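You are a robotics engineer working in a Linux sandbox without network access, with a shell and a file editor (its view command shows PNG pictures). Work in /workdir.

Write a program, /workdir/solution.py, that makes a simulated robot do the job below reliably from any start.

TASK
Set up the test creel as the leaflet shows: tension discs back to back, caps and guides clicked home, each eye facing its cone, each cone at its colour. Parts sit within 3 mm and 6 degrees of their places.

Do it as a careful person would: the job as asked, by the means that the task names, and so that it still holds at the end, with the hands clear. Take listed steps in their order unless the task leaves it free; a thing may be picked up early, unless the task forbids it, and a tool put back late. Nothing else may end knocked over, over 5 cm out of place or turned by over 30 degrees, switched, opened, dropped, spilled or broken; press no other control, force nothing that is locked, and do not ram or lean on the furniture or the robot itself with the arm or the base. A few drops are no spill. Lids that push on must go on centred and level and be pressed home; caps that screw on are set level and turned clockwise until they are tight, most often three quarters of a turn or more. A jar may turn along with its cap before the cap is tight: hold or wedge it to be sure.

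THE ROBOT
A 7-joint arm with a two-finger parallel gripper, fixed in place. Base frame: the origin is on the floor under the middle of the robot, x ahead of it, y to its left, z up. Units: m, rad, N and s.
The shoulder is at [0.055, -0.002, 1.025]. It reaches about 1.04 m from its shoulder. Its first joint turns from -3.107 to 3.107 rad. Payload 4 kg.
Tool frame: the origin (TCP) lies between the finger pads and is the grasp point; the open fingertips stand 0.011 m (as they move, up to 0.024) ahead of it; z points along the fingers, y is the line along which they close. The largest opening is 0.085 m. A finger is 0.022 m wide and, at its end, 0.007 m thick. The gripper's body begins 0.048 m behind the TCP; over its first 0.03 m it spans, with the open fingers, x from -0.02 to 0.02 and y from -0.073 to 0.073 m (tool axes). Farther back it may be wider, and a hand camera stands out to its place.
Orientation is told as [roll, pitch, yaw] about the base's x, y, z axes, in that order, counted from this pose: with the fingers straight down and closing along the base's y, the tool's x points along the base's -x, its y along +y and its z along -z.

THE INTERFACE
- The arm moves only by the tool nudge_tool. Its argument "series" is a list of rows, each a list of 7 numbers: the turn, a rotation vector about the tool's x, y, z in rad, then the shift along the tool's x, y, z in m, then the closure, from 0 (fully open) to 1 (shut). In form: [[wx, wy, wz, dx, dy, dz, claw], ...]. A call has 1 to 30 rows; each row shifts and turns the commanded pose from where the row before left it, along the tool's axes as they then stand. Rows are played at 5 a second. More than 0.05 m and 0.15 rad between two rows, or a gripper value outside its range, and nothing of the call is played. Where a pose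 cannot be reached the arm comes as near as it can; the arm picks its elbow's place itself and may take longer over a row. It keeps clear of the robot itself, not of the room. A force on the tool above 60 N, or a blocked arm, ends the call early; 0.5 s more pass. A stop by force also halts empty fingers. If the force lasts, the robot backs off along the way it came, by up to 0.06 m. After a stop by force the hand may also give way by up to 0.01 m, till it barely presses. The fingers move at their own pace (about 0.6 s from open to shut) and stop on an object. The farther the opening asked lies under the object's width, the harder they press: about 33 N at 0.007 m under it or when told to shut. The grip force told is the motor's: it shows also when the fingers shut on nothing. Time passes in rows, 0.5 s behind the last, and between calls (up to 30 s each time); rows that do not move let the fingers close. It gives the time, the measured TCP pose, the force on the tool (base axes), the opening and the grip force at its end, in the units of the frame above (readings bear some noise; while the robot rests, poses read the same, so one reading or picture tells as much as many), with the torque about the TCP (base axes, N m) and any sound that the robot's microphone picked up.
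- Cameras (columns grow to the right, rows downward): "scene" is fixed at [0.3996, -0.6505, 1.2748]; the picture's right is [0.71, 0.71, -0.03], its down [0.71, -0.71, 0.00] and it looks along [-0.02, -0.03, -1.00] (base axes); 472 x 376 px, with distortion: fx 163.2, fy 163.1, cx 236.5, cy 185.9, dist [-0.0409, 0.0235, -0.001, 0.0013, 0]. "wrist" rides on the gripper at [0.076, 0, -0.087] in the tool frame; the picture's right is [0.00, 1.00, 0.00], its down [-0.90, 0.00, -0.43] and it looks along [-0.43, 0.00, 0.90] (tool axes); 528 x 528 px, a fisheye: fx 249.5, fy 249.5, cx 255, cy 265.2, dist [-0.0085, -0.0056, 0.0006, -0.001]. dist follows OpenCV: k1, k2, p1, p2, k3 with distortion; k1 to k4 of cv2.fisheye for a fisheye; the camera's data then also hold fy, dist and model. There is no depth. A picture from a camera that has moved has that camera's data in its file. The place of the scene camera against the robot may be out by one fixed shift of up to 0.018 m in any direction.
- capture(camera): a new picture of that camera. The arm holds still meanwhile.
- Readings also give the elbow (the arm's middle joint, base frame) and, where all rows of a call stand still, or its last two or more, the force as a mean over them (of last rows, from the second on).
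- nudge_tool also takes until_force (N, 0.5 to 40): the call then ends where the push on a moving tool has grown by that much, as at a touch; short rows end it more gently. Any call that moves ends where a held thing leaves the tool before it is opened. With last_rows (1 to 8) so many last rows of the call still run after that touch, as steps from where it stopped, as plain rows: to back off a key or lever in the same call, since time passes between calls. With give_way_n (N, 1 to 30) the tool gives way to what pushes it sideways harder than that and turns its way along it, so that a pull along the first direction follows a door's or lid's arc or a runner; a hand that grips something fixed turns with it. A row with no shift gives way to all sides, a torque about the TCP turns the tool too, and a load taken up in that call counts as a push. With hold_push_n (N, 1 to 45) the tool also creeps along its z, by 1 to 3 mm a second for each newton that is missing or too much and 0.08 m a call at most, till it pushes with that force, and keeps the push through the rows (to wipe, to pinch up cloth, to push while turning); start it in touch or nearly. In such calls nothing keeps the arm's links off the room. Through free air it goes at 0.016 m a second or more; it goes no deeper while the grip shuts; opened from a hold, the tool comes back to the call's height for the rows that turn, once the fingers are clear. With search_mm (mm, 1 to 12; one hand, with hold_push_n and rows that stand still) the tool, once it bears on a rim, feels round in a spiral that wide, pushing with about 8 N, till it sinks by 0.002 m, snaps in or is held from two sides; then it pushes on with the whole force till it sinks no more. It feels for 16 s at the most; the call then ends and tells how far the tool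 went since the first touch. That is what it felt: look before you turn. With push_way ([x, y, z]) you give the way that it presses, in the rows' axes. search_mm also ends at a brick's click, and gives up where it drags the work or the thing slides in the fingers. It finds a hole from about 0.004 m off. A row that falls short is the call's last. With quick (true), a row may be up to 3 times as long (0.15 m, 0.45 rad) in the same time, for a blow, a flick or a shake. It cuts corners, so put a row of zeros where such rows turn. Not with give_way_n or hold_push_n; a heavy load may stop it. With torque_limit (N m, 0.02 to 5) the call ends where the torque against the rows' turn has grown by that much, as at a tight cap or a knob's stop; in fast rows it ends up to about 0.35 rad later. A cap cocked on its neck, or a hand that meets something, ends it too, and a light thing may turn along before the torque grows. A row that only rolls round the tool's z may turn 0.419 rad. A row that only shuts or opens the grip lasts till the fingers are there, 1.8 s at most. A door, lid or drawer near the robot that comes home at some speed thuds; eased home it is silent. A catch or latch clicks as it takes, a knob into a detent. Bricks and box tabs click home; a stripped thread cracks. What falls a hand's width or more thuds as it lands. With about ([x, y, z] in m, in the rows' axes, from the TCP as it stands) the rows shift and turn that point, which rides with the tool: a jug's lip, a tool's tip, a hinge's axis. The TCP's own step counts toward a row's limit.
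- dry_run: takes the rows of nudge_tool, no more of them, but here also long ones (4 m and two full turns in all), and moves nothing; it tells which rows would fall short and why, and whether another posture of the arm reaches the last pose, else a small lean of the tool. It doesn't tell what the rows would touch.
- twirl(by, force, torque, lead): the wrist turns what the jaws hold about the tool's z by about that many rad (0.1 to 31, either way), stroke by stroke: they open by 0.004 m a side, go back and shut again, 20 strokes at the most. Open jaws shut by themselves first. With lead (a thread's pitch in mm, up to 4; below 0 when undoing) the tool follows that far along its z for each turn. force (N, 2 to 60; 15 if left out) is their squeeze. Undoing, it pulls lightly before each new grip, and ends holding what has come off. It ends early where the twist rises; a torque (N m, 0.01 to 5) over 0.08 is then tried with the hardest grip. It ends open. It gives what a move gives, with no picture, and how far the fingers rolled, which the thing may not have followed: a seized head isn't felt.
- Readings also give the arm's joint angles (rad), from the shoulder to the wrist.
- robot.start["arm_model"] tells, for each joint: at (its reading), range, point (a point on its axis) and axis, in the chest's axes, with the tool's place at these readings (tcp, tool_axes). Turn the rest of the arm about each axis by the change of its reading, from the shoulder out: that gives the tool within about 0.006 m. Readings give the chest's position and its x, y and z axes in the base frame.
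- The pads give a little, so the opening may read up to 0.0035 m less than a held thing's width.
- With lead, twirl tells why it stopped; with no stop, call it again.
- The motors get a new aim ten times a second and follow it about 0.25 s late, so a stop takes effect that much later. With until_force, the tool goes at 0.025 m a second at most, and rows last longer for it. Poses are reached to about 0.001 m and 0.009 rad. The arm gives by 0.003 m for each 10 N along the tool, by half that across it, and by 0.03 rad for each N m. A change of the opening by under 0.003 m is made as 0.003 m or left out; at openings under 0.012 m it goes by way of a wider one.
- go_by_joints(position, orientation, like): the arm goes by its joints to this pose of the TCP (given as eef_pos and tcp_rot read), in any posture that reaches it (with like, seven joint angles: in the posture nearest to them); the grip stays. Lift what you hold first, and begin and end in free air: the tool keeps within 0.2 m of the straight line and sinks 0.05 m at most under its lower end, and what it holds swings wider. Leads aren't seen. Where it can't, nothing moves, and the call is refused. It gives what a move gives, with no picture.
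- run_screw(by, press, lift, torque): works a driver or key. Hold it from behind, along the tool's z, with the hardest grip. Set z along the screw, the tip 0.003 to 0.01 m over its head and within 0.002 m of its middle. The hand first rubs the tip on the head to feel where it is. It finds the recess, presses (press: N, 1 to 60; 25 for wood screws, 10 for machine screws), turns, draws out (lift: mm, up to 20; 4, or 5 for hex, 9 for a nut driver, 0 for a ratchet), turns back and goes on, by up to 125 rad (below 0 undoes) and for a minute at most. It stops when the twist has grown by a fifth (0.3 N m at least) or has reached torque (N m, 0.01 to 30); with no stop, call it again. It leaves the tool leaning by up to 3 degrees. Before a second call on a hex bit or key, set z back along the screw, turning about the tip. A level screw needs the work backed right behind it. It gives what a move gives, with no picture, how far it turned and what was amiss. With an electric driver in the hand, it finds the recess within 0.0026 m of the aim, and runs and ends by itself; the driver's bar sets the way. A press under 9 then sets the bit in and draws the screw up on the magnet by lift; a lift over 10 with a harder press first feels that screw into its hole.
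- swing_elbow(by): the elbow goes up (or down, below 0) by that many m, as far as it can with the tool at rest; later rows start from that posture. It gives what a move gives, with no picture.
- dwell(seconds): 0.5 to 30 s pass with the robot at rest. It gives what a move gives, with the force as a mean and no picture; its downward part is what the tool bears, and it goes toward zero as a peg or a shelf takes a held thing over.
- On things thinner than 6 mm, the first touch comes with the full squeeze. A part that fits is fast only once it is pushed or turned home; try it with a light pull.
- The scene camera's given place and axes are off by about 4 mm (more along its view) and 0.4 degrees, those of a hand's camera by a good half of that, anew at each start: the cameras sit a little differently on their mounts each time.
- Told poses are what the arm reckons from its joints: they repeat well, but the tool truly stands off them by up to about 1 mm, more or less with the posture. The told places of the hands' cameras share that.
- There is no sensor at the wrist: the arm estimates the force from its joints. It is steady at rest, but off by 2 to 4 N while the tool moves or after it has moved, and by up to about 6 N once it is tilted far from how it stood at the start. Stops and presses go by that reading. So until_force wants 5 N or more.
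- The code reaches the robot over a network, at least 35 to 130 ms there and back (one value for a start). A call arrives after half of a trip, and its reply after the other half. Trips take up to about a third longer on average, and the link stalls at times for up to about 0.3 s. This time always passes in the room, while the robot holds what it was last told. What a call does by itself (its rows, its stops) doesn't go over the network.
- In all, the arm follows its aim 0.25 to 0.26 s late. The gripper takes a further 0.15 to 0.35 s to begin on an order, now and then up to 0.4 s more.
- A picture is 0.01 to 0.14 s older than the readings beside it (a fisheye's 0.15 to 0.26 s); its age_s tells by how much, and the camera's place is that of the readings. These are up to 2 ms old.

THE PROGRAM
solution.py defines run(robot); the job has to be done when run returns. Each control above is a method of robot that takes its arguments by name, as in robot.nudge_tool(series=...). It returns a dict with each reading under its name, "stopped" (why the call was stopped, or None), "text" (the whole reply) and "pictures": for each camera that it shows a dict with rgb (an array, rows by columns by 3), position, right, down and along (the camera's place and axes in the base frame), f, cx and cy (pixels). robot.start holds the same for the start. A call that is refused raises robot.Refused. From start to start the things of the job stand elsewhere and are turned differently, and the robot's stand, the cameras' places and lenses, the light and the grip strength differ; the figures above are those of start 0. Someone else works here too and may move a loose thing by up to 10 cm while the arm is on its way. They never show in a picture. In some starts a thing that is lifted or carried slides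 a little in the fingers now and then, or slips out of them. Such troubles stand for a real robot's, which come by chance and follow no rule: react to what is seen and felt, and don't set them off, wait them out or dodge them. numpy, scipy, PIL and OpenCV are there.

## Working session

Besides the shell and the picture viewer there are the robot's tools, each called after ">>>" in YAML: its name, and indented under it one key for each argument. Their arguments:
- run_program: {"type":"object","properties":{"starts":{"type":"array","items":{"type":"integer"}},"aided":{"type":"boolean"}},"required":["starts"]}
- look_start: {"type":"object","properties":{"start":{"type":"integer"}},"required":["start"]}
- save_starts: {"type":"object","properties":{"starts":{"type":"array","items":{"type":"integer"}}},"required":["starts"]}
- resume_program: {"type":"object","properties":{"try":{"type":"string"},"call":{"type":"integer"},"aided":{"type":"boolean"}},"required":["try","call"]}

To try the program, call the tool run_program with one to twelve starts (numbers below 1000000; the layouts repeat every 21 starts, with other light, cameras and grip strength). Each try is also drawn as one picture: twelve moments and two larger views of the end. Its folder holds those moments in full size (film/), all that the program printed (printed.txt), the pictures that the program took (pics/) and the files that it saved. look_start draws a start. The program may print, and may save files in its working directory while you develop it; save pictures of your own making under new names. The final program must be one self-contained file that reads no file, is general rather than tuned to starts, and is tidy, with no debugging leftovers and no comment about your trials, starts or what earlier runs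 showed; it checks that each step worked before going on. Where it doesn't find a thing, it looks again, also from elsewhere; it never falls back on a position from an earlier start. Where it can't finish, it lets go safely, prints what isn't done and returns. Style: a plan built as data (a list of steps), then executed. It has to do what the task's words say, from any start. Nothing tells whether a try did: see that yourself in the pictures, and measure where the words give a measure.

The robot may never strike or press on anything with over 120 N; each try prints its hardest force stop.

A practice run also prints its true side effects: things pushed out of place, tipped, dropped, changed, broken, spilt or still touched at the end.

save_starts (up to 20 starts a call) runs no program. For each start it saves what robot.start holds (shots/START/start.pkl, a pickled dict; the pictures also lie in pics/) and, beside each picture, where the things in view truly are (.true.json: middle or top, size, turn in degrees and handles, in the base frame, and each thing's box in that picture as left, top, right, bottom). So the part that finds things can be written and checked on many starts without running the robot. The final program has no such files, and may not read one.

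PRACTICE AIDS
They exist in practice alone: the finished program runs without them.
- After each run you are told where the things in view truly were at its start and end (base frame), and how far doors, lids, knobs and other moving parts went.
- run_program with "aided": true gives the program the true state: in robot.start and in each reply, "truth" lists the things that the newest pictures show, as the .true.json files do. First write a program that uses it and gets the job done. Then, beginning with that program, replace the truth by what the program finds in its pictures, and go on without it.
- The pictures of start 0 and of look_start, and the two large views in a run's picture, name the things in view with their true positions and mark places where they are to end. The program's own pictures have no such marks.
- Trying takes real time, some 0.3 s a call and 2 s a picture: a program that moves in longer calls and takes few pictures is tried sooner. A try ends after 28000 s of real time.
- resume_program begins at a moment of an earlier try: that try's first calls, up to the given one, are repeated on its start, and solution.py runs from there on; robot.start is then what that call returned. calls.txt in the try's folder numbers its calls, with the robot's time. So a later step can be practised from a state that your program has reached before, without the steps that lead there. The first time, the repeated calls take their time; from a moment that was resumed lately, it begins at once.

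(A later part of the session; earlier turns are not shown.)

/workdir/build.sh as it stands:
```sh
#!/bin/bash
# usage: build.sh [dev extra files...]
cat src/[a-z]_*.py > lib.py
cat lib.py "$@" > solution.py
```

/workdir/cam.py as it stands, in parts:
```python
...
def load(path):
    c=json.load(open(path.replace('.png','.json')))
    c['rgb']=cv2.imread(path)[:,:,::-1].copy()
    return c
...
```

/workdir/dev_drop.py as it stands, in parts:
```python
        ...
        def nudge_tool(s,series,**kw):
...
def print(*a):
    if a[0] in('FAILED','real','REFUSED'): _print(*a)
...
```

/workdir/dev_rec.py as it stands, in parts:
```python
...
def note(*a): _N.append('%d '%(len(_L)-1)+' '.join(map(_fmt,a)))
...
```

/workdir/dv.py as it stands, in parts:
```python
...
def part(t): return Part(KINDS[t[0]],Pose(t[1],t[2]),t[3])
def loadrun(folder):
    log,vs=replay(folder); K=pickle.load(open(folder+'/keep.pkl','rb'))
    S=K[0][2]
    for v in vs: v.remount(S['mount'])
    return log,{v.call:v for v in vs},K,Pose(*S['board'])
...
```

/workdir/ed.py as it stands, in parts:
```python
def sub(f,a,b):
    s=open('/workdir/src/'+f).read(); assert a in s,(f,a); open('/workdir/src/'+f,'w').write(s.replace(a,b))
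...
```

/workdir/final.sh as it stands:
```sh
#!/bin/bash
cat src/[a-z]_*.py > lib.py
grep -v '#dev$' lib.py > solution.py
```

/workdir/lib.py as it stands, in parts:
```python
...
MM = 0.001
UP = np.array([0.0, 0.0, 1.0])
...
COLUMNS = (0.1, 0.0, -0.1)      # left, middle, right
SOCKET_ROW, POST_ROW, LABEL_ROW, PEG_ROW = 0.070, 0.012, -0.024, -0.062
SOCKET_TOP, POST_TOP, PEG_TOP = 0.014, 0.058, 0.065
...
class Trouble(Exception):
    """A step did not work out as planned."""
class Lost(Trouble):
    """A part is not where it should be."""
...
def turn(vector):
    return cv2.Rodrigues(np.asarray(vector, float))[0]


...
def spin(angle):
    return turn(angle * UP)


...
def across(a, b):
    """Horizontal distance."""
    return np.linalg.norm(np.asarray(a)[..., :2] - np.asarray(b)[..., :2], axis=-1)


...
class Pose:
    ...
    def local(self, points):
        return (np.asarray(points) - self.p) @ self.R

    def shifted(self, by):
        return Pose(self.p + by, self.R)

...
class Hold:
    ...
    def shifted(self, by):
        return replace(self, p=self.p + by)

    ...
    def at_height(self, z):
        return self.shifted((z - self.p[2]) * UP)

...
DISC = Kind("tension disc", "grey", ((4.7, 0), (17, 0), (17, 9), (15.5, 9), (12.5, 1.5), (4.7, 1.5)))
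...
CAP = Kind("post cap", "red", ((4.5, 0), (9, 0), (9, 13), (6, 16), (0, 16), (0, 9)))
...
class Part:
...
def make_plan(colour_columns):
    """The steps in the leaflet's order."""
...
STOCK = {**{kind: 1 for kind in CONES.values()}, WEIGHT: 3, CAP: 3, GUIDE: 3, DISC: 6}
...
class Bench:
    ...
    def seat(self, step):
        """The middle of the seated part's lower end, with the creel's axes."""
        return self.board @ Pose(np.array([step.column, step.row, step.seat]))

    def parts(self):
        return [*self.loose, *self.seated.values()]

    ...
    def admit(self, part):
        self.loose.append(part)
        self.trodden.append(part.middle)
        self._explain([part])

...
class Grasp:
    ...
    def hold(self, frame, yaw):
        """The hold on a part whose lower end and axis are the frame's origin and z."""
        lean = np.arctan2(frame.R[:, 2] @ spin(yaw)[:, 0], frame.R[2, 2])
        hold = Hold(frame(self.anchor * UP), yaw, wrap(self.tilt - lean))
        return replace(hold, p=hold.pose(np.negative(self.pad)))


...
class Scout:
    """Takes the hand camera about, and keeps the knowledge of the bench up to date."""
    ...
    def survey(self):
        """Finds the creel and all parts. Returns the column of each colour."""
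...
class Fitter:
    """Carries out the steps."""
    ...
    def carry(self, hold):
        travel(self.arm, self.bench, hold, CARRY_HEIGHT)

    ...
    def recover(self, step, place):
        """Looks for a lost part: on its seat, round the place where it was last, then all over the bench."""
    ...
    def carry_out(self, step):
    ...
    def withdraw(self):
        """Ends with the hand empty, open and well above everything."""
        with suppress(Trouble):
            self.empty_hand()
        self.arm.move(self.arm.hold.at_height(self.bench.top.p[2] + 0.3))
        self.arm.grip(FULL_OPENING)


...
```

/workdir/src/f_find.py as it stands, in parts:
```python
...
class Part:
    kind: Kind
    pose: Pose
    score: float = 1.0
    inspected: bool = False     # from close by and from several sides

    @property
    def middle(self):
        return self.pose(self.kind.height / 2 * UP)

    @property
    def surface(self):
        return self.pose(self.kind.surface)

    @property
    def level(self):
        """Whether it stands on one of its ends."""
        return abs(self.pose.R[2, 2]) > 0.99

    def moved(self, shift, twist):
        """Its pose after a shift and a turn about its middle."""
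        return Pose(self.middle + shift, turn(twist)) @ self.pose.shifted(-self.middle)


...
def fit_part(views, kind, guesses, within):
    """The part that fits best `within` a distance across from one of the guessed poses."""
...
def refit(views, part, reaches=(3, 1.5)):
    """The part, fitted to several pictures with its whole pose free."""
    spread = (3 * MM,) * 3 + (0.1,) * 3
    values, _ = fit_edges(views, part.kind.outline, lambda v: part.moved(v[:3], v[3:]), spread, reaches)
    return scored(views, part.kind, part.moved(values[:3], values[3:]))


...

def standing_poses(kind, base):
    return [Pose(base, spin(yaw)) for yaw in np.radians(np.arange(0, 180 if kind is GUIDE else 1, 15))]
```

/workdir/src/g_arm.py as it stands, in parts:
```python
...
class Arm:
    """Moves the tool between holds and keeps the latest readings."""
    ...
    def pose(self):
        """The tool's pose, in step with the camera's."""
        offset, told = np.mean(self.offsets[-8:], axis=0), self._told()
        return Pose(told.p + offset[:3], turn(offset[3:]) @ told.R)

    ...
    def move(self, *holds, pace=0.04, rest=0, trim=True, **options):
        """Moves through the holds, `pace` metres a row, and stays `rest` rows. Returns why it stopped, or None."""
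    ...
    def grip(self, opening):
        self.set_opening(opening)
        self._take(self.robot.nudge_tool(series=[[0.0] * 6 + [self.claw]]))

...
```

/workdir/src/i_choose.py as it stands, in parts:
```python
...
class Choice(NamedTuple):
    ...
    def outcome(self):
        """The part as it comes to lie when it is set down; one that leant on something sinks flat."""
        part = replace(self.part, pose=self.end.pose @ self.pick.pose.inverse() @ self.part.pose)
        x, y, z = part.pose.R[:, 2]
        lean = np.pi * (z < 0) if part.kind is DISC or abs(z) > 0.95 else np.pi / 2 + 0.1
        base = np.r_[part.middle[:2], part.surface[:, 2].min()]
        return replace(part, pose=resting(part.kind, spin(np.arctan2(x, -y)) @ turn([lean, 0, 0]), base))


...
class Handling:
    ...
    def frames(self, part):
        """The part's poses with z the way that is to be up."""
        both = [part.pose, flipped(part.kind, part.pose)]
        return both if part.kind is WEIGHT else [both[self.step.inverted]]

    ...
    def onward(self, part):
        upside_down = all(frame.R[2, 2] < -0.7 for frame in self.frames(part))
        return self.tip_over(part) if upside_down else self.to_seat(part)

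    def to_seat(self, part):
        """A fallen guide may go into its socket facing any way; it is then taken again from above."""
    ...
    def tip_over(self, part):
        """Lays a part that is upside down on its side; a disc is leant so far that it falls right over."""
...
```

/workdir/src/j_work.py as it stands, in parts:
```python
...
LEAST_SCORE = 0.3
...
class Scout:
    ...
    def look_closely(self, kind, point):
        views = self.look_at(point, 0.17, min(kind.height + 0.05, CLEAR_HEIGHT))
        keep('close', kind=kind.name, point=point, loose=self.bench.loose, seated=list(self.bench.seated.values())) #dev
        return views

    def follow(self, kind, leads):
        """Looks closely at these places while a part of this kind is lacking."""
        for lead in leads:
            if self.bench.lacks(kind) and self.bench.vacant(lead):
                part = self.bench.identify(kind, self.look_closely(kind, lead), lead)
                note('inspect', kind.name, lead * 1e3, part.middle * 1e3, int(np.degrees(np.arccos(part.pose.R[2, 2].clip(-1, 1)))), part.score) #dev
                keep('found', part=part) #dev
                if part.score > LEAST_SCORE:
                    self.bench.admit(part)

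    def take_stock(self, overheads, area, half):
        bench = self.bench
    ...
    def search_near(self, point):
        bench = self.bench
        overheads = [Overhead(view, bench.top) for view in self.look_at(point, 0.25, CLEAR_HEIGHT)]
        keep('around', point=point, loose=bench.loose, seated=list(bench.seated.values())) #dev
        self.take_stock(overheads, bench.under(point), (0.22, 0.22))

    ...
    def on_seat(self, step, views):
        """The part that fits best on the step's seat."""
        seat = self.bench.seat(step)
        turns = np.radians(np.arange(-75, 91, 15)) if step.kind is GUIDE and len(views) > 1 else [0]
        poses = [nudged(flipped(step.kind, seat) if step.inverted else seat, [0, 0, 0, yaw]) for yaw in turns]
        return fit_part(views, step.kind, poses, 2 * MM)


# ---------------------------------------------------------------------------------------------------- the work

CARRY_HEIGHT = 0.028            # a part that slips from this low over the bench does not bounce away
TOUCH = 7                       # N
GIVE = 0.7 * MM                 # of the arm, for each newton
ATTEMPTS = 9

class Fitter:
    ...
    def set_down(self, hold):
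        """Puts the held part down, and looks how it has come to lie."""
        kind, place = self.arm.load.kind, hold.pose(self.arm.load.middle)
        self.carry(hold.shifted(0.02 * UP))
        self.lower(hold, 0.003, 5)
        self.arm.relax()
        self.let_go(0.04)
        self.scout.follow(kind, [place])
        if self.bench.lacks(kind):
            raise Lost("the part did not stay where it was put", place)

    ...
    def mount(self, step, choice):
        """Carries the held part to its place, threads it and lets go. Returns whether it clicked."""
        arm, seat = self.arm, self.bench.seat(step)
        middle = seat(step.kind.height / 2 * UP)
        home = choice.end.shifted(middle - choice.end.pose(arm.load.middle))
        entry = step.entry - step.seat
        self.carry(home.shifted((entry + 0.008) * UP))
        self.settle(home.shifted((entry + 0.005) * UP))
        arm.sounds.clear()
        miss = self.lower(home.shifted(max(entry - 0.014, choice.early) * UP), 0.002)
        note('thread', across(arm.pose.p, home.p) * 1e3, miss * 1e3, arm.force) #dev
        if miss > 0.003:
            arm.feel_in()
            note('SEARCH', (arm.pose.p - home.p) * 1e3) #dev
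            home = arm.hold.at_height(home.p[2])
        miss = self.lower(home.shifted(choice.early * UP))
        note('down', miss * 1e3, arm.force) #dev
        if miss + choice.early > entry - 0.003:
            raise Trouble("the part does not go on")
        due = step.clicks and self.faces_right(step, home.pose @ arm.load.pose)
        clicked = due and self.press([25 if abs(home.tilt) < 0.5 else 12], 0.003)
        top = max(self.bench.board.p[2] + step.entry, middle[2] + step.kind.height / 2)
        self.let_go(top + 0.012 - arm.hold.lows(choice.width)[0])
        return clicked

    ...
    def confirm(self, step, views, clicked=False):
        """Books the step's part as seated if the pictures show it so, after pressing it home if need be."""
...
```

```bash
cd /workdir; ls runs/020_start25/pics | wc -l; ls runs/020_start25/pics | sed -n '100,106p'; python - <<'EOF'
import pickle,numpy as np
log=pickle.load(open('/workdir/runs/020_start25/log.pkl','rb'))
def things(r):
    t=r.get('truth',[]); return t['things'] if isinstance(t,dict) else t
for i in (165,167,170,171,176,182,193,204,228,322,329,332,333,337,348,381,409):
    print(i,log[i][0],[(np.round(np.array(t['centre'])*1e3).astype(int).tolist(),t.get('tilt')) for t in things(log[i][2]) if 'disc' in t['name']])
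print(sum(1 for n,_,_ in log[:183] if n=='capture'))
EOF
cat t23.py | head -30
```

```text
858
1018_wrist.png
1020_wrist.json
1020_wrist.png
1022_wrist.json
1022_wrist.png
1024_wrist.json
1024_wrist.png
165 nudge_tool []
167 capture []
170 nudge_tool []
171 dwell []
176 capture []
182 capture []
193 capture []
204 capture []
228 capture []
322 capture []
329 capture [([501, -360, 798], 106), ([815, -102, 744], 0), ([575, -292, 767], 180), ([737, -215, 744], 0), ([701, -129, 764], 180), ([574, -292, 776], 0)]
332 nudge_tool [([501, -360, 798], 106), ([815, -102, 744], 0), ([575, -292, 767], 180), ([737, -215, 744], 0), ([504, -362, 812], 173), ([574, -292, 776], 0)]
333 nudge_tool [([475, -362, 758], 0), ([815, -102, 744], 0), ([575, -292, 767], 180), ([737, -215, 744], 0), ([495, -357, 808], 169), ([574, -292, 776], 0)]
337 capture [([475, -362, 758], 0), ([815, -102, 744], 0), ([575, -292, 767], 180), ([737, -215, 744], 0), ([501, -360, 798], 106), ([574, -292, 776], 0)]
348 capture [([475, -362, 758], 0), ([815, -102, 744], 0), ([575, -292, 767], 180), ([737, -215, 744], 0), ([501, -360, 798], 106), ([574, -292, 776], 0)]
381 capture [([475, -362, 758], 0), ([815, -102, 744], 0), ([575, -292, 767], 180), ([737, -215, 744], 0), ([501, -360, 798], 106), ([574, -292, 776], 0)]
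409 capture [([475, -362, 758], 0), ([815, -102, 744], 0), ([575, -292, 767], 180), ([737, -215, 744], 0), ([501, -360, 798], 106), ([574, -292, 776], 0)]
69
import sys,lib
from dv import *
lib.note=lambda*a:None
C=pickle.load(open('cases.pkl','rb'))
for f in sys.argv[1:]:
    log,V,K,B=loadrun(f); n=K[0][1]; vs=[v for c,v in V.items() if c<=n][-26:]; del V
    b=Bench(B,vs); b._explain([part(t) for t in K[0][2]['loose']]); o=[]; t0=time.time()
    for c in C:
        if c['f']!=f: continue
        b.loose=[part(t) for t in c['loose']]; b.seated=dict(enumerate(part(t) for t in c['seated'])); t=c['t']
        if not b.vacant(np.array(t['centre'])): continue
        p=b.identify(KINDS[c['kind']],c['views'],c['point']); a=np.degrees(np.arccos(p.pose.R[2,2].clip(-1,1))); e=1e3*np.linalg.norm(p.middle-t['centre'])
        ok=e<3 and min(abs(a-t.get('tilt',0)),abs(180-a-t.get('tilt',0)) if p.kind is WEIGHT else 99)<8
        o.append('%d'%(100*p.score) if ok else '\n  [%d %s lead%.0f at(%d,%d,%d) true%d got%d e%.0f s%.2f]'%(c['i'],c['kind'][-4:],1e3*across(t['centre'],c['point']),*B.local(t['centre'])*1e3,t.get('tilt',0),a,e,p.score))
    print(f,round((time.time()-t0)/max(1,len(o))),'s',' '.join(o))
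```

```bash
cd /workdir && python - <<'EOF'
from ed import *
sub('f_find.py','''    inspected: bool = False     # from close by and from several sides
''','''    inspected: bool = False     # from close by and from several sides
    parked: bool = False        # set down where it has nothing to lean on
''')
sub('i_choose.py','''        lean = np.pi * (z < 0) if part.kind is DISC or abs(z) > 0.95 else np.pi / 2 + 0.1
''','''        flat = np.pi * (z < 0) if part.kind is DISC or abs(z) > 0.95 else np.pi / 2 + 0.1
        lean = np.arctan2(np.hypot(x, y), z) if part.parked else flat
''')
sub('i_choose.py','''        upside_down = all(frame.R[2, 2] < -0.7 for frame in self.frames(part))
        return self.tip_over(part) if upside_down else self.to_seat(part)
''','''        choice, overturned = self.to_seat(part), all(frame.R[2, 2] < -0.5 for frame in self.frames(part))
        return self.tip_over(part) if overturned and choice.cost == np.inf else choice
''')
sub('j_work.py','''    def follow(self, kind, leads):''','''    def follow(self, kind, leads, parked=False):''')
sub('j_work.py','''                    self.bench.admit(part)

    def take_stock''','''                    self.bench.admit(replace(part, parked=parked))

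    def take_stock''')
sub('j_work.py','self.scout.follow(kind, [place])','self.scout.follow(kind, [place], parked=True)')
sub('f_find.py','''def standing_poses(''','''def fit_hanging(views, top):
    """The disc that fits best as hanging by its rim on the top of a post."""
    hook = Pose(np.array([0, 0.004, -0.014]), turn([1.85, 0, 0])) @ Pose(-DISC.height / 2 * UP)
    poses = [Pose(top, spin(way)) @ hook for way in np.radians(np.arange(0, 360, 8))]
    return refit(views, fit_part(views, DISC, poses, 2 * MM))


def standing_poses(''')
sub('j_work.py','''        seat = self.bench.seat(step)
        if place is not None:
            if across(place, seat.p) < 0.03 and self.confirm(step, self.scout.look_closely(step.kind, seat.p)):
                return
            self.scout.search_near(place)
''','''        seat = self.bench.seat(step)
        if place is not None and across(place, seat.p) < 0.03:
            views = self.scout.look_closely(step.kind, seat.p)
            if self.confirm(step, views):
                return
            hanging = step.kind is DISC and fit_hanging(views, seat((step.entry - step.seat) * UP))
            note('hanging', hanging and hanging.score) #dev
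            if hanging and hanging.score > LEAST_SCORE:
                return self.bench.admit(replace(hanging, inspected=True))
        if place is not None:
            self.scout.search_near(place)
''')
sub('j_work.py','''            home = arm.hold.at_height(home.p[2])
''','''            if across(arm.hold.p, home.p) > 0.007:
                raise Trouble("the part does not find its way on")
            home = arm.hold.at_height(home.p[2])
''')
sub('j_work.py','ATTEMPTS = 9','ATTEMPTS = 12')
EOF
./build.sh; cat dv.py | head -40; cat > t26.py <<'EOF'
import sys,lib
from dv import *
lib.note=lambda*a:None
f='runs/020_start25'
log,V,K,B=loadrun(f)
for tag,i,d in K:
    if tag=='close' and d['kind']=='tension disc':
        loc=B.local(d['point'])
        col=min(COLUMNS,key=lambda x:abs(x-loc[0]))
        if np.hypot(loc[0]-col,loc[1]-POST_ROW)<0.05:
            vs=[v for c,v in V.items() if c<=i][-5:]
            t=time.time(); p=fit_hanging(vs,B([col,POST_ROW,POST_TOP]))
            print(i,col,np.round(p.middle*1e3),round(np.degrees(np.arccos(p.pose.R[2,2]))),round(p.score,2),round(time.time()-t,1))
EOF
python t26.py
```

```text
import pickle,glob,json,os,cv2,numpy as np,time
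from lib import *
import cam
def replay(folder):
    """list of (call index, View) of a run"""
    log=pickle.load(open(folder+'/log.pkl','rb'))
    files=sorted(glob.glob(folder+'/pics/*_wrist.png'),key=lambda f:int(os.path.basename(f).split('_')[0]))
    out=[];k=0;gains=None;last=None
    for i,(n,kw,r) in enumerate(log):
        if 'eef_pos' in r: last=r
        if 'wrist' in r.get('pictures',{}):
            p=dict(r['pictures']['wrist']); p['rgb']=cv2.imread(files[k])[:,:,::-1].copy(); k+=1
            if k<=2: gains=white_balance(p['rgb'])
            R=Rotation.from_euler("xyz", last["tcp_rot"]).as_matrix() @ np.diag([-1.0, 1.0, -1.0])
            v=View(p,gains,last['width']); v.picture=p; v.call=i; v.file=files[k-1]
            out.append(v)
    return log,out
def truth(start):
    T={}
    for f in glob.glob(f'shots/{start}/pics/*.true.json'):
        j=json.load(open(f))
        for t in (j if isinstance(j,list) else j.get('things',j)):
            T[(t['name'],)+tuple(np.round(t['centre'],3))]=t
    return list(T.values())
def surveyed(folder):
    log,vs=replay(folder)
    c=folder+'/cal.pkl'
    if os.path.exists(c): p,R,m=pickle.load(open(c,'rb')); B=Pose(p,R)
    else:
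        z=.754
        b=recognise_board(vs[1],board_candidates(vs[1:2],z)[0])
        B,m=b,np.zeros(6)
        for n in (3,4,5): B,m,su=calibrate(vs[1:n],B,m,(9,5,2.5))
        B,m,su=calibrate([v for v in vs[1:31] if np.linalg.norm(v.position-B.p)<.38],B,m,(3,2,1.5)); print(folder,B.p.round(4),np.degrees(B.yaw).round(2),(m*1e3).round(1),round(su,2))
        pickle.dump((B.p,B.R,m),open(c,'wb'))
    for v in vs: v.remount(m)
    return B,vs
def u8(a): return np.clip(a,0,255).astype(np.uint8)
def draw(v,kind,pose,half=60,z=4,col=(0,255,0),text=None,dots=True):
    c=v.project(pose(kind.height/2*UP)); 
158 0.1 [ 579. -287.  798.] 106 0.03 0.6
182 0.0 [ 503. -360.  799.] 105 0.44 0.6
228 0.1 [ 582. -295.  798.] 106 0.03 0.6
239 0.0 [ 503. -360.  799.] 106 0.48 0.6
348 0.0 [ 502. -360.  799.] 106 0.42 0.6
359 0.0 [ 502. -360.  799.] 105 0.41 0.6
381 0.0 [ 502. -360.  799.] 105 0.37 0.5
409 0.0 [ 502. -360.  799.] 106 0.41 0.5
508 -0.1 [ 432. -428.  798.] 105 0.03 0.5
609 0.0 [ 510. -364.  798.] 106 0.03 0.5
```

```bash
cd /workdir && cat > dev_hang.py <<'EOF'

# ---- practice only: hang discs on their posts, drop caps beside them
_done=set(); _rng=np.random.default_rng(5); _mount=Fitter.mount
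def _m(self,step,choice):
    if (step.inverted or step.kind is CAP) and step not in _done:
        _done.add(step); arm,seat=self.arm,self.bench.seat(step)
        home=choice.end.shifted(seat(step.kind.height/2*UP)-choice.end.pose(arm.load.middle))
        way=_rng.uniform(0,6.3)+arm.reply['time_s']*100
        self.carry(home.shifted((step.entry-step.seat+0.004)*UP+(0.0095 if step.inverted else 0.007)*spin(way)[:,0]))
        place=arm.pose(arm.load.middle); arm.load=None; arm.grip(0.055); arm.robot.dwell(seconds=2); note('DROP'); arm.move(arm.hold.shifted(0.03*UP))
        raise Lost("the part slipped out of the fingers",place)
    return _mount(self,step,choice)
Fitter.mount=_m
def run(robot):
    scout = Scout(Arm(robot))
    plan = make_plan(scout.survey())
    fitter = Fitter(scout)
    for step in plan[:12]:
        try:
            fitter.carry_out(step)
        except Trouble as trouble:
            print('FAILED', step.name, trouble); note('FAILED')
            STOCK[step.kind]=sum(p.kind is step.kind for p in scout.bench.parts())
    fitter.withdraw()
_print=print
def print(*a):
    if a[0] in('FAILED','real','REFUSED'): _print(*a)
EOF
./build.sh dev_hang.py dev_rec.py; python -c "import solution"
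```

```text
(no output)
```

>>> run_program:
  starts: [23,24,25,26]
  aided: true

```text
start 23: the program ran to its end; ended at 1226 s after 710 calls; force stops 0; side effects: none; picture: runs/021_start23/film.png
truly, at the start (base frame, m): tension disc middle [0.566, -0.052, 0.744], turned -115.0 degrees; tension disc middle [0.741, -0.172, 0.744], turned -103.0 degrees; tension weight middle [0.458, -0.067, 0.748], turned -157.0 degrees; pink sample cone middle [0.248, -0.695, 0.792], turned 80.0 degrees; tension disc middle [0.534, -0.111, 0.744], turned -134.0 degrees; tension disc middle [0.613, -0.156, 0.744], turned -122.0 degrees; tension weight middle [0.516, -0.028, 0.748], turned -3.0 degrees; teal sample cone middle [0.263, -0.835, 0.792], turned 146.0 degrees; tension disc middle [0.471, -0.139, 0.744], turned -100.0 degrees; tension disc middle [0.425, -0.21, 0.744], turned 60.0 degrees; tension weight middle [0.367, -0.169, 0.748], turned 119.0 degrees; yellow sample cone middle [0.277, -0.596, 0.792], turned 130.0 degrees; post cap middle [0.178, -0.391, 0.748], turned 153.0 degrees; eye guide middle [0.208, -0.568, 0.774], turned -154.0 degrees; post cap middle [0.112, -0.415, 0.748], turned 105.0 degrees; eye guide middle [0.155, -0.594, 0.774], turned -154.0 degrees
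truly, at the end (base frame, m): tension disc middle [0.328, -0.469, 0.776], turned 108.0 degrees; tension weight middle [0.328, -0.468, 0.781], turned 157.0 degrees; pink sample cone middle [0.248, -0.695, 0.792], turned 80.0 degrees; tension disc middle [0.469, -0.327, 0.767], turned -139.0 degrees; tension disc middle [0.469, -0.328, 0.776], turned -144.0 degrees; tension weight middle [0.398, -0.399, 0.781], turned -49.0 degrees; teal sample cone middle [0.263, -0.835, 0.792], turned 146.0 degrees; tension disc middle [0.398, -0.399, 0.776], turned 50.0 degrees; tension weight middle [0.469, -0.328, 0.781], turned 106.0 degrees; yellow sample cone middle [0.277, -0.596, 0.792], turned 130.0 degrees; post cap middle [0.398, -0.398, 0.811], turned -143.0 degrees; eye guide middle [0.208, -0.568, 0.774], turned -154.0 degrees; post cap middle [0.469, -0.327, 0.811], turned 144.0 degrees; eye guide middle [0.155, -0.594, 0.774], turned -154.0 degrees; post cap middle [0.327, -0.469, 0.811], turned -58.0 degrees; eye guide middle [0.101, -0.621, 0.774], turned -154.0 degrees
real 1148 cpu 181

start 24: the program ran to its end; ended at 1456 s after 847 calls; force stops 0; side effects: none; picture: runs/021_start24/film.png
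truly, at the start (base frame, m): tension disc middle [0.696, 0.028, 0.744], turned -158.0 degrees; tension disc middle [0.752, -0.164, 0.744], turned -99.0 degrees; tension weight middle [0.713, -0.273, 0.748], turned 168.0 degrees; pink sample cone middle [0.421, -0.574, 0.792], turned -114.0 degrees; tension disc middle [0.743, -0.02, 0.744], turned -159.0 degrees; tension disc middle [0.629, -0.086, 0.744], turned -147.0 degrees; tension weight middle [0.778, -0.26, 0.748], turned -138.0 degrees; teal sample cone middle [0.357, -0.729, 0.792], turned 89.0 degrees; tension disc middle [0.526, -0.096, 0.744], turned -145.0 degrees; tension disc middle [0.658, -0.202, 0.744], turned -2.0 degrees; tension weight middle [0.39, -0.188, 0.748], turned 47.0 degrees; yellow sample cone middle [0.521, -0.483, 0.792], turned 164.0 degrees; post cap middle [0.335, -0.218, 0.748], turned -142.0 degrees; eye guide middle [0.265, -0.386, 0.774], turned -122.0 degrees; post cap middle [0.23, -0.32, 0.748], turned -71.0 degrees; eye guide middle [0.233, -0.437, 0.774], turned -122.0 degrees
truly, at the end (base frame, m): tension disc middle [0.504, -0.293, 0.767], turned -32.0 degrees; tension disc middle [0.504, -0.292, 0.776], turned -119.0 degrees; tension weight middle [0.504, -0.292, 0.781], turned 155.0 degrees; pink sample cone middle [0.421, -0.574, 0.792], turned -114.0 degrees; tension disc middle [0.574, -0.222, 0.767], turned -166.0 degrees; tension disc middle [0.575, -0.222, 0.776], turned -144.0 degrees; tension weight middle [0.434, -0.363, 0.781], turned -146.0 degrees; teal sample cone middle [0.357, -0.729, 0.792], turned 89.0 degrees; tension disc middle [0.434, -0.363, 0.776], turned -58.0 degrees; tension weight middle [0.574, -0.222, 0.781], turned 89.0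 degrees; yellow sample cone middle [0.521, -0.483, 0.792], turned 164.0 degrees; post cap middle [0.575, -0.221, 0.811], turned 122.0 degrees; eye guide middle [0.265, -0.386, 0.774], turned -122.0 degrees; post cap middle [0.433, -0.363, 0.811], turned 66.0 degrees; eye guide middle [0.233, -0.437, 0.774], turned -122.0 degrees; post cap middle [0.504, -0.292, 0.811], turned 4.0 degrees
real 1282 cpu 164

start 25: the program ran to its end; ended at 1681 s after 900 calls; force stops 0; side effects: none; picture: runs/021_start25/film.png
truly, at the start (base frame, m): tension disc middle [0.676, 0.036, 0.744], turned -157.0 degrees; tension disc middle [0.815, -0.102, 0.744], turned -27.0 degrees; tension weight middle [0.671, -0.294, 0.748], turned -130.0 degrees; pink sample cone middle [0.461, -0.682, 0.792], turned -105.0 degrees; tension disc middle [0.662, -0.038, 0.744], turned -162.0 degrees; tension disc middle [0.737, -0.215, 0.744], turned 83.0 degrees; tension weight middle [0.634, -0.244, 0.748], turned 156.0 degrees; teal sample cone middle [0.305, -0.692, 0.792], turned -27.0 degrees; tension disc middle [0.701, -0.13, 0.744], turned -170.0 degrees; tension disc middle [0.56, -0.105, 0.744], turned 134.0 degrees; tension weight middle [0.589, -0.031, 0.748], turned 75.0 degrees; yellow sample cone middle [0.407, -0.589, 0.792], turned 90.0 degrees; post cap middle [0.299, -0.441, 0.748], turned 169.0 degrees; eye guide middle [0.306, -0.526, 0.774], turned -136.0 degrees; post cap middle [0.218, -0.397, 0.748], turned -23.0 degrees; eye guide middle [0.262, -0.568, 0.774], turned -136.0 degrees
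truly, at the end (base frame, m): tension disc middle [0.433, -0.433, 0.776], turned -64.0 degrees; tension disc middle [0.504, -0.363, 0.776], turned 32.0 degrees; tension weight middle [0.433, -0.434, 0.781], turned 5.0 degrees; pink sample cone middle [0.461, -0.682, 0.792], turned -105.0 degrees; tension disc middle [0.575, -0.292, 0.767], turned 162.0 degrees; tension weight middle [0.505, -0.363, 0.781], turned 69.0 degrees; teal sample cone middle [0.305, -0.692, 0.792], turned -27.0 degrees; tension disc middle [0.576, -0.292, 0.776], turned 66.0 degrees; tension weight middle [0.575, -0.291, 0.781], turned 43.0 degrees; yellow sample cone middle [0.407, -0.589, 0.792], turned 90.0 degrees; post cap middle [0.433, -0.433, 0.811], turned 53.0 degrees; eye guide middle [0.306, -0.526, 0.774], turned -136.0 degrees; post cap middle [0.575, -0.292, 0.811], turned 114.0 degrees; eye guide middle [0.262, -0.568, 0.774], turned -136.0 degrees; post cap middle [0.504, -0.363, 0.811], turned -111.0 degrees; eye guide middle [0.219, -0.609, 0.774], turned -136.0 degrees
real 1526 cpu 310

start 26: the program ran to its end; ended at 1759 s after 929 calls; force stops 0; side effects: none; picture: runs/021_start26/film.png
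truly, at the start (base frame, m): tension disc middle [0.698, -0.17, 0.744], turned -102.0 degrees; tension disc middle [0.727, -0.079, 0.744], turned 90.0 degrees; tension weight middle [0.569, -0.058, 0.748], turned 159.0 degrees; pink sample cone middle [0.289, -0.66, 0.792], turned -146.0 degrees; tension disc middle [0.529, -0.09, 0.744], turned -149.0 degrees; tension disc middle [0.649, -0.067, 0.744], turned 166.0 degrees; tension weight middle [0.601, -0.014, 0.748], turned -157.0 degrees; teal sample cone middle [0.493, -0.79, 0.792], turned 41.0 degrees; tension disc middle [0.572, -0.138, 0.744], turned -161.0 degrees; tension disc middle [0.616, -0.203, 0.744], turned 153.0 degrees; tension weight middle [0.71, -0.294, 0.748], turned 52.0 degrees; yellow sample cone middle [0.468, -0.689, 0.792], turned 140.0 degrees; post cap middle [0.294, -0.353, 0.748], turned 174.0 degrees; eye guide middle [0.325, -0.523, 0.774], turned -135.0 degrees; post cap middle [0.344, -0.598, 0.748], turned -157.0 degrees; eye guide middle [0.283, -0.566, 0.774], turned -135.0 degrees
truly, at the end (base frame, m): tension disc middle [0.504, -0.363, 0.767], turned -4.0 degrees; tension disc middle [0.575, -0.292, 0.776], turned 61.0 degrees; tension weight middle [0.575, -0.292, 0.781], turned 135.0 degrees; pink sample cone middle [0.289, -0.66, 0.792], turned -146.0 degrees; tension disc middle [0.505, -0.363, 0.776], turned 144.0 degrees; tension weight middle [0.505, -0.363, 0.781], turned 169.0 degrees; teal sample cone middle [0.493, -0.79, 0.792], turned 41.0 degrees; tension disc middle [0.575, -0.292, 0.767], turned 174.0 degrees; tension disc middle [0.433, -0.434, 0.776], turned 84.0 degrees; tension weight middle [0.433, -0.434, 0.781], turned 51.0 degrees;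 yellow sample cone middle [0.468, -0.689, 0.792], turned 140.0 degrees; post cap middle [0.575, -0.292, 0.811], turned -159.0 degrees; eye guide middle [0.325, -0.523, 0.774], turned -135.0 degrees; post cap middle [0.433, -0.433, 0.811], turned 17.0 degrees; eye guide middle [0.283, -0.566, 0.774], turned -135.0 degrees; post cap middle [0.504, -0.363, 0.811], turned -65.0 degrees
real 1589 cpu 279
```

```bash
cd /workdir; python sm.py runs/021_* | cut -c1-520; grep -h hanging runs/021_*/notes.txt | tr '\n' ';'
```

```text
# runs/021_start23
left lower disc: D 75slip seat.06* 108(176,93,-10 0° .50|e1 0°) S0[-0.0/-0.0] seat.36
left upper disc: sl-2(.31/.03) seat.29
middle lower disc: D 151slip seat.04* 184(-22,36,3 180° .59|e1 180°) S7[0.1/0.1] seat.34
right lower disc: M25[-0.8/1.2] Z 227(390,-78,-10 0° .57|e1 0°) M25[-0.8/1.2] Z! Z 257(365,-36,-9 180° .70|e0 180°) S0[-0.0/-0.0] D 269slip seat.03* 302(-88,43,3 0° .46|e1 0°) M35[0.0/0.0] 327(340,19,-10 0° .56|e0 0°) M25[-0.8/1.2] Z 354(366,-37,-9 180° .71|e1 180°) S0[-0.0/-0.0] seat.38
left cap: D 463slip seat.00* 496(40,-64,9 89° .68|e1 89°) M14[0.0/0.0] 519(340,20,-4 89° .70|e1 89°) S0[-0.0/-0.0] seat.66
middle cap: D 548slip seat.00* 581(61,0,8 0° .85|e1 0°) S7[-0.1/-0.1] seat.69
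right cap: D 612slip Z seat.00* 647(-185,64,-6 180° .83|e1 180°) M20[1.0/-0.5] 671(341,21,-4 90° .71|e249 0°) S7[1.0/-0.5] seat.78* seat.69
# runs/021_start24
left lower disc: D 74slip seat.05* 107(128,143,-10 180° .50|e7 19°) S0[-0.0/-0.0] seat.27
middle lower disc: 138NOTTHERE 160(128,143,-10 180° .51|e7 19°) S2[-0.0/-0.0] D 171slip seat.04* 204(126,38,3 0° .47|?) M29[-0.8/1.2] Z 229(323,84,-10 180° .73|?) S0[-0.0/-0.0] seat.38
right lower disc: D 254slip seat.04* 287(-188,12,-10 180° .64|?) S1[-0.0/-0.0] seat.33
left weight: 346slip seat.00* 379(82,39,8 0° .72|e1 0°) S5[0.1/0.1] seat.51
middle weight: sl-2(.31/.11) seat.42
left cap: D 437slip seat.00* 470(68,-50,7 0° .84|e1 0°) S7[0.1/0.1] seat.68 seat.64
middle cap: D 504slip seat.00* 537(-34,-60,8 180° .85|e1 180°) M25[0.0/0.0] 539NOTTHERE 561(-34,-60,8 180° .84|e1 180°) M25[0.0/0.0] 584(299,60,-6 180° .80|e1 180°) S0[-0.0/-0.0] seat.69 seat.68
right cap: M18[-0.7/0.8] Z 639(341,64,-4 89° .64|e1 90°) M11[0.0/0.0] 663(298,59,-4 90° .67|e1 90°) S7[-0.6/1.0] D 675slip Z seat.00* 710(-71,24,7 180° .85|e1 180°) M25[0.0/0.0] 712NOTTHERE 734(-71,24,7 180° .85|e1 180°) M25[0.0/0.0] 757(299,58,-6 180° .81|e1 180°) M18[-0.7/0.8] Z 782(338,60,-4 88° .66|e1 88°) M11[0.0/0.0] 807(299,59,-4 87° .67|e1 87°) S6[-0.6/1.0] Z seat.76* seat.63
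# runs/021_start25
left lower disc: D 75slip seat.05* 108(206,-72,-10 0° .59|e1 0°) S0[-0.0/-0.0] 110NOTTHERE 132(219,4,-10 180° .56|e1 180°) S0[-0.0/-0.0] seat.35
middle lower disc: D 177slip seat.08* 210(-155,-37,11 113° .54|e159 0°) S9[0.0/1.2] 212NOTTHERE 234(143,24,6 60° .24|e46 180°) 245(2,-16,4 0° .42|e1 0°) M34[1.0/-1.0] Z! 273(270,39,-10 0° .58|e1 0°) M25[-0.8/1.2] Z 300(284,81,-10 180° .73|e1 180°) S0[-0.0/-0.0] seat.32
right lower disc: M25[-0.8/1.2] Z! Z 346(318,-3,-10 0° .62|e2 0°) M27[-0.8/1.2] Z! 376(386,125,-10 180° .68|e1 180°) S0[-0.0/-0.0] 387slip seat.05* 420(-35,55,4 0° .49|e1 0°) M34[-0.8/1.2] 447(374,77,-10 0° .63|e1 0°) M25[-0.8/1.2] Z 475(366,75,-10 0° .60|e1 0°) M25[-0.8/1.2] Z! Z 506(288,-2,-10 180° .76|e1 180°) S0[-0.0/-0.0] seat.30
right weight: 599slip 621(171,-19,-3 89° .65|e2 90°) M18[0.6/0.6] sl2(.59/.56) 644(380,138,-3 89° .67|e2 90°) S7[-0.5/1.1] Z seat.55*
left cap: D 684slip seat.00* 717(-27,53,8 0° .83|e1 0°) S6[0.3/0.3] seat.71
middle cap: D 748slip seat.00* 781(-34,-17,8 90° .65|e1 90°) M24[0.0/0.0] 807(380,139,-4 90° .67|e1 90°) S0[-0.0/-0.0] seat.65
right cap: D 840slip Z seat.00* 875(-115,189,-6 0° .78|e2 0°) S0[-0.0/-0.0] seat.66 seat.62
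# runs/021_start26
left lower disc: D 73slip seat.03* 106(121,-7,3 0° .52|e2 0°) M38[0.0/0.0] 130(260,59,-10 0° .61|e2 0°) S0[-0.0/-0.0] seat.32
middle lower disc: D 172slip seat.04* 205(-5,-27,4 0° .44|e2 0°) M39[0.0/0.0] 228(219,100,-9 0° .62|e2 0°) M27[-0.8/1.2] 252(239,6,-10 180° .66|e3 180°) S0[-0.0/-0.0] seat.31
right lower disc: M26[-0.8/1.2] Z 293(243,87,-10 180° .68|?) S0[-0.0/-0.0] D 304slip seat.07* 337(-68,41,4 0° .48|e2 0°) M35[-0.7/1.3] 361(353,102,-10 180° .62|?) S0[-0.0/-0.0] seat.31
left weight: sl2(.57/.08) seat.45
left cap: D 467slip seat.00* 500(282,-29,-4 88° .66|e3 89°) S0[-0.0/-0.0] seat.68
middle cap: D 529slip seat.00* 562(13,-12,8 180° .74|e3 180°) M26[0.0/0.0] 586(300,139,-5 180° .82|e3 180°) S7[0.7/-0.8] sl2(.71/.65) seat.79*
right cap: M17[-0.7/0.8] Z 640(366,45,-5 88° .68|e3 89°) S7[1.0/-0.6] D 654slip seat.00* 687(-165,52,-3 135° .80|e2 134°) M22[0.0/0.0] sl2(.60/.11) 711(300,98,-4 136° .79|e3 134°) M16[-0.0/0.8] Z 736(337,61,-4 91° .70|e2 89°) M11[0.0/0.0] 761(309,100,-6 180° .81|e2 180°) M18[-0.7/0.8] Z 788(348,49,-6 180° .82|e2 180°) M18[0.9/-0.7] 813(351,68,-6 180° .80|e2 180°) M18[0.9/-0.7] sl-2(.64/.21) 837(342,67,-6 180° .82|e3 180°) M18[0.9/-0.7] Z 863(352,71,-6 180° .79|e3 180°) M18[0.9/-0.7] sl-2(.61/.22) 888(342,53,-4 89° 
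86 hanging 0.05;162 hanging 0.05;280 hanging 0.04;474 hanging False;559 hanging False;625 hanging False;85 hanging 0.07;182 hanging 0.06;265 hanging 0.05;357 hanging False;448 hanging False;515 hanging False;688 hanging False;86 hanging 0.05;188 hanging 0.03;398 hanging 0.04;695 hanging False;759 hanging False;853 hanging False;84 hanging 0.04;183 hanging 0.06;315 hanging 0.08;478 hanging False;540 hanging False;665 hanging False;
```

```bash
cd /workdir && python - <<'EOF'
import pickle
log=pickle.load(open('runs/020_start25/log.pkl','rb'))
print([(i,log[i][0],log[i][2].get('time_s')) for i in range(179,184)])
am=log[0][2]['arm_model']; 
open('dev_hang2.py','w').write('''

def run(robot):
    r=dict(robot.nudge_tool(series=[[0,0,0,0,0,-0.03,0]]*5))
    r['pictures']={c:robot.capture(camera=c)['pictures'][c] for c in('scene','wrist')}
    r['arm_model']={'point':%r}; r.setdefault('chest position',%r)
    robot.start=r
    STOCK[DISC]=3
    scout = Scout(Arm(robot))
    plan = make_plan(scout.survey())
    STOCK[DISC]=6
    fitter = Fitter(scout); b=scout.bench
    for s in plan[:2]: b.seated[s]=Part(DISC,b.seat(s))
    note('==','hang')
    fitter.recover(plan[2],b.seat(plan[2]).p)
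    try: fitter.carry_out(plan[2])
    except Trouble as t: print('FAILED',t)
    fitter.withdraw()
''' % ([list(map(float,p)) for p in am['point']],list(map(float,log[0][2]['chest position']))))
EOF
grep -n "31[0-4]\.[0-9]" runs/020_start25/calls.txt | head -8 | cut -c1-120; ./build.sh dev_hang2.py dev_rec.py; python -c "import solution"
```

```text
[(179, 'nudge_tool', 311.2), (180, 'capture', None), (181, 'nudge_tool', 313.2), (182, 'capture', None), (183, 'nudge_tool', 314.7)]
179:179 311.2 s nudge_tool
180:180 311.2 s capture
181:181 313.2 s nudge_tool
182:182 313.3 s capture
183:183 314.7 s nudge_tool
683:683 1310.5 s nudge_tool
684:684 1310.6 s capture
685:685 1312.6 s nudge_tool
```

>>> resume_program:
  try: "020_start25"
  call: 181
  aided: true

```text
start 25: the program ran to its end; ended at 465 s after 104 calls; force stops 0; side effects: none; picture: runs/022_start25/film.png
truly, at the start (base frame, m): tension disc middle [0.676, 0.036, 0.744], turned -157.0 degrees; tension disc middle [0.815, -0.102, 0.744], turned -27.0 degrees; tension weight middle [0.671, -0.294, 0.748], turned -130.0 degrees; pink sample cone middle [0.461, -0.682, 0.792], turned -105.0 degrees; tension disc middle [0.662, -0.038, 0.744], turned -162.0 degrees; tension disc middle [0.737, -0.215, 0.744], turned 83.0 degrees; tension weight middle [0.634, -0.244, 0.748], turned 156.0 degrees; teal sample cone middle [0.305, -0.692, 0.792], turned -27.0 degrees; tension disc middle [0.701, -0.13, 0.744], turned -170.0 degrees; tension disc middle [0.56, -0.105, 0.744], turned 134.0 degrees; tension weight middle [0.589, -0.031, 0.748], turned 75.0 degrees; yellow sample cone middle [0.407, -0.589, 0.792], turned 90.0 degrees; post cap middle [0.299, -0.441, 0.748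], turned 169.0 degrees; eye guide middle [0.306, -0.526, 0.774], turned -136.0 degrees; post cap middle [0.218, -0.397, 0.748], turned -23.0 degrees; eye guide middle [0.262, -0.568, 0.774], turned -136.0 degrees
truly, at the end (base frame, m): 
real 136 cpu 26
```

```bash
cd /workdir && cat runs/022_start25/notes.txt | cut -c1-150; python - <<'EOF'
import pickle,numpy as np
log=pickle.load(open('/workdir/runs/022_start25/log.pkl','rb'))
def things(r):
    t=r.get('truth',[]); return t['things'] if isinstance(t,dict) else t
for i in range(len(log)-6,len(log)):
    print(i,log[i][0],[(np.round(np.array(t['centre'])*1e3).astype(int).tolist(),t.get('tilt')) for t in things(log[i][2]) if 'disc' in t['name']])
EOF
```

```text
65 board [513.6 -371.2 754.4] 45.03 [0.2 -0.6 -4.0 6.2 -5.8 -0.8] 0.99 15
65 == hang
76 seated [0.8 -0.3 9.1] -0.00 0.04 5 t 421.60
76 hanging 0.45
76 == middle lower disc
76 choice True 7.37 tilt 1.04 -0.26 twist -0.16 0.00 w 34.00 early 0.00
78 seen [502.5 -359.9 798.9] 0.45 [-0.5 0.5 -0.0] 0.37 
81 grip 33.90 29.10 [0.3 -0.0 0.3]
83 slide 1.00 0.36 -0.07
88 thread 0.13 0.50 [-0.5 0.2 0.1]
89 down 0.60 [-2.0 -1.0 1.8]
102 seated [0.2 0.3 8.4] 0.00 0.35 5 t 461.90
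99 nudge_tool []
100 capture []
101 nudge_tool []
102 capture []
103 nudge_tool []
104 nudge_tool []
```

```bash
cd /workdir && ./final.sh && python lint.py | grep -v '^unread'; grep -n "note(\|keep(\|open(\|truth\|#dev\|\.info" solution.py; python -c "import solution"; md5sum solution.py
```

```text
unused ['__call__', '__matmul__']
2008 lines
6c12ec528d4864a70a2d964e7a23972a  solution.py
```

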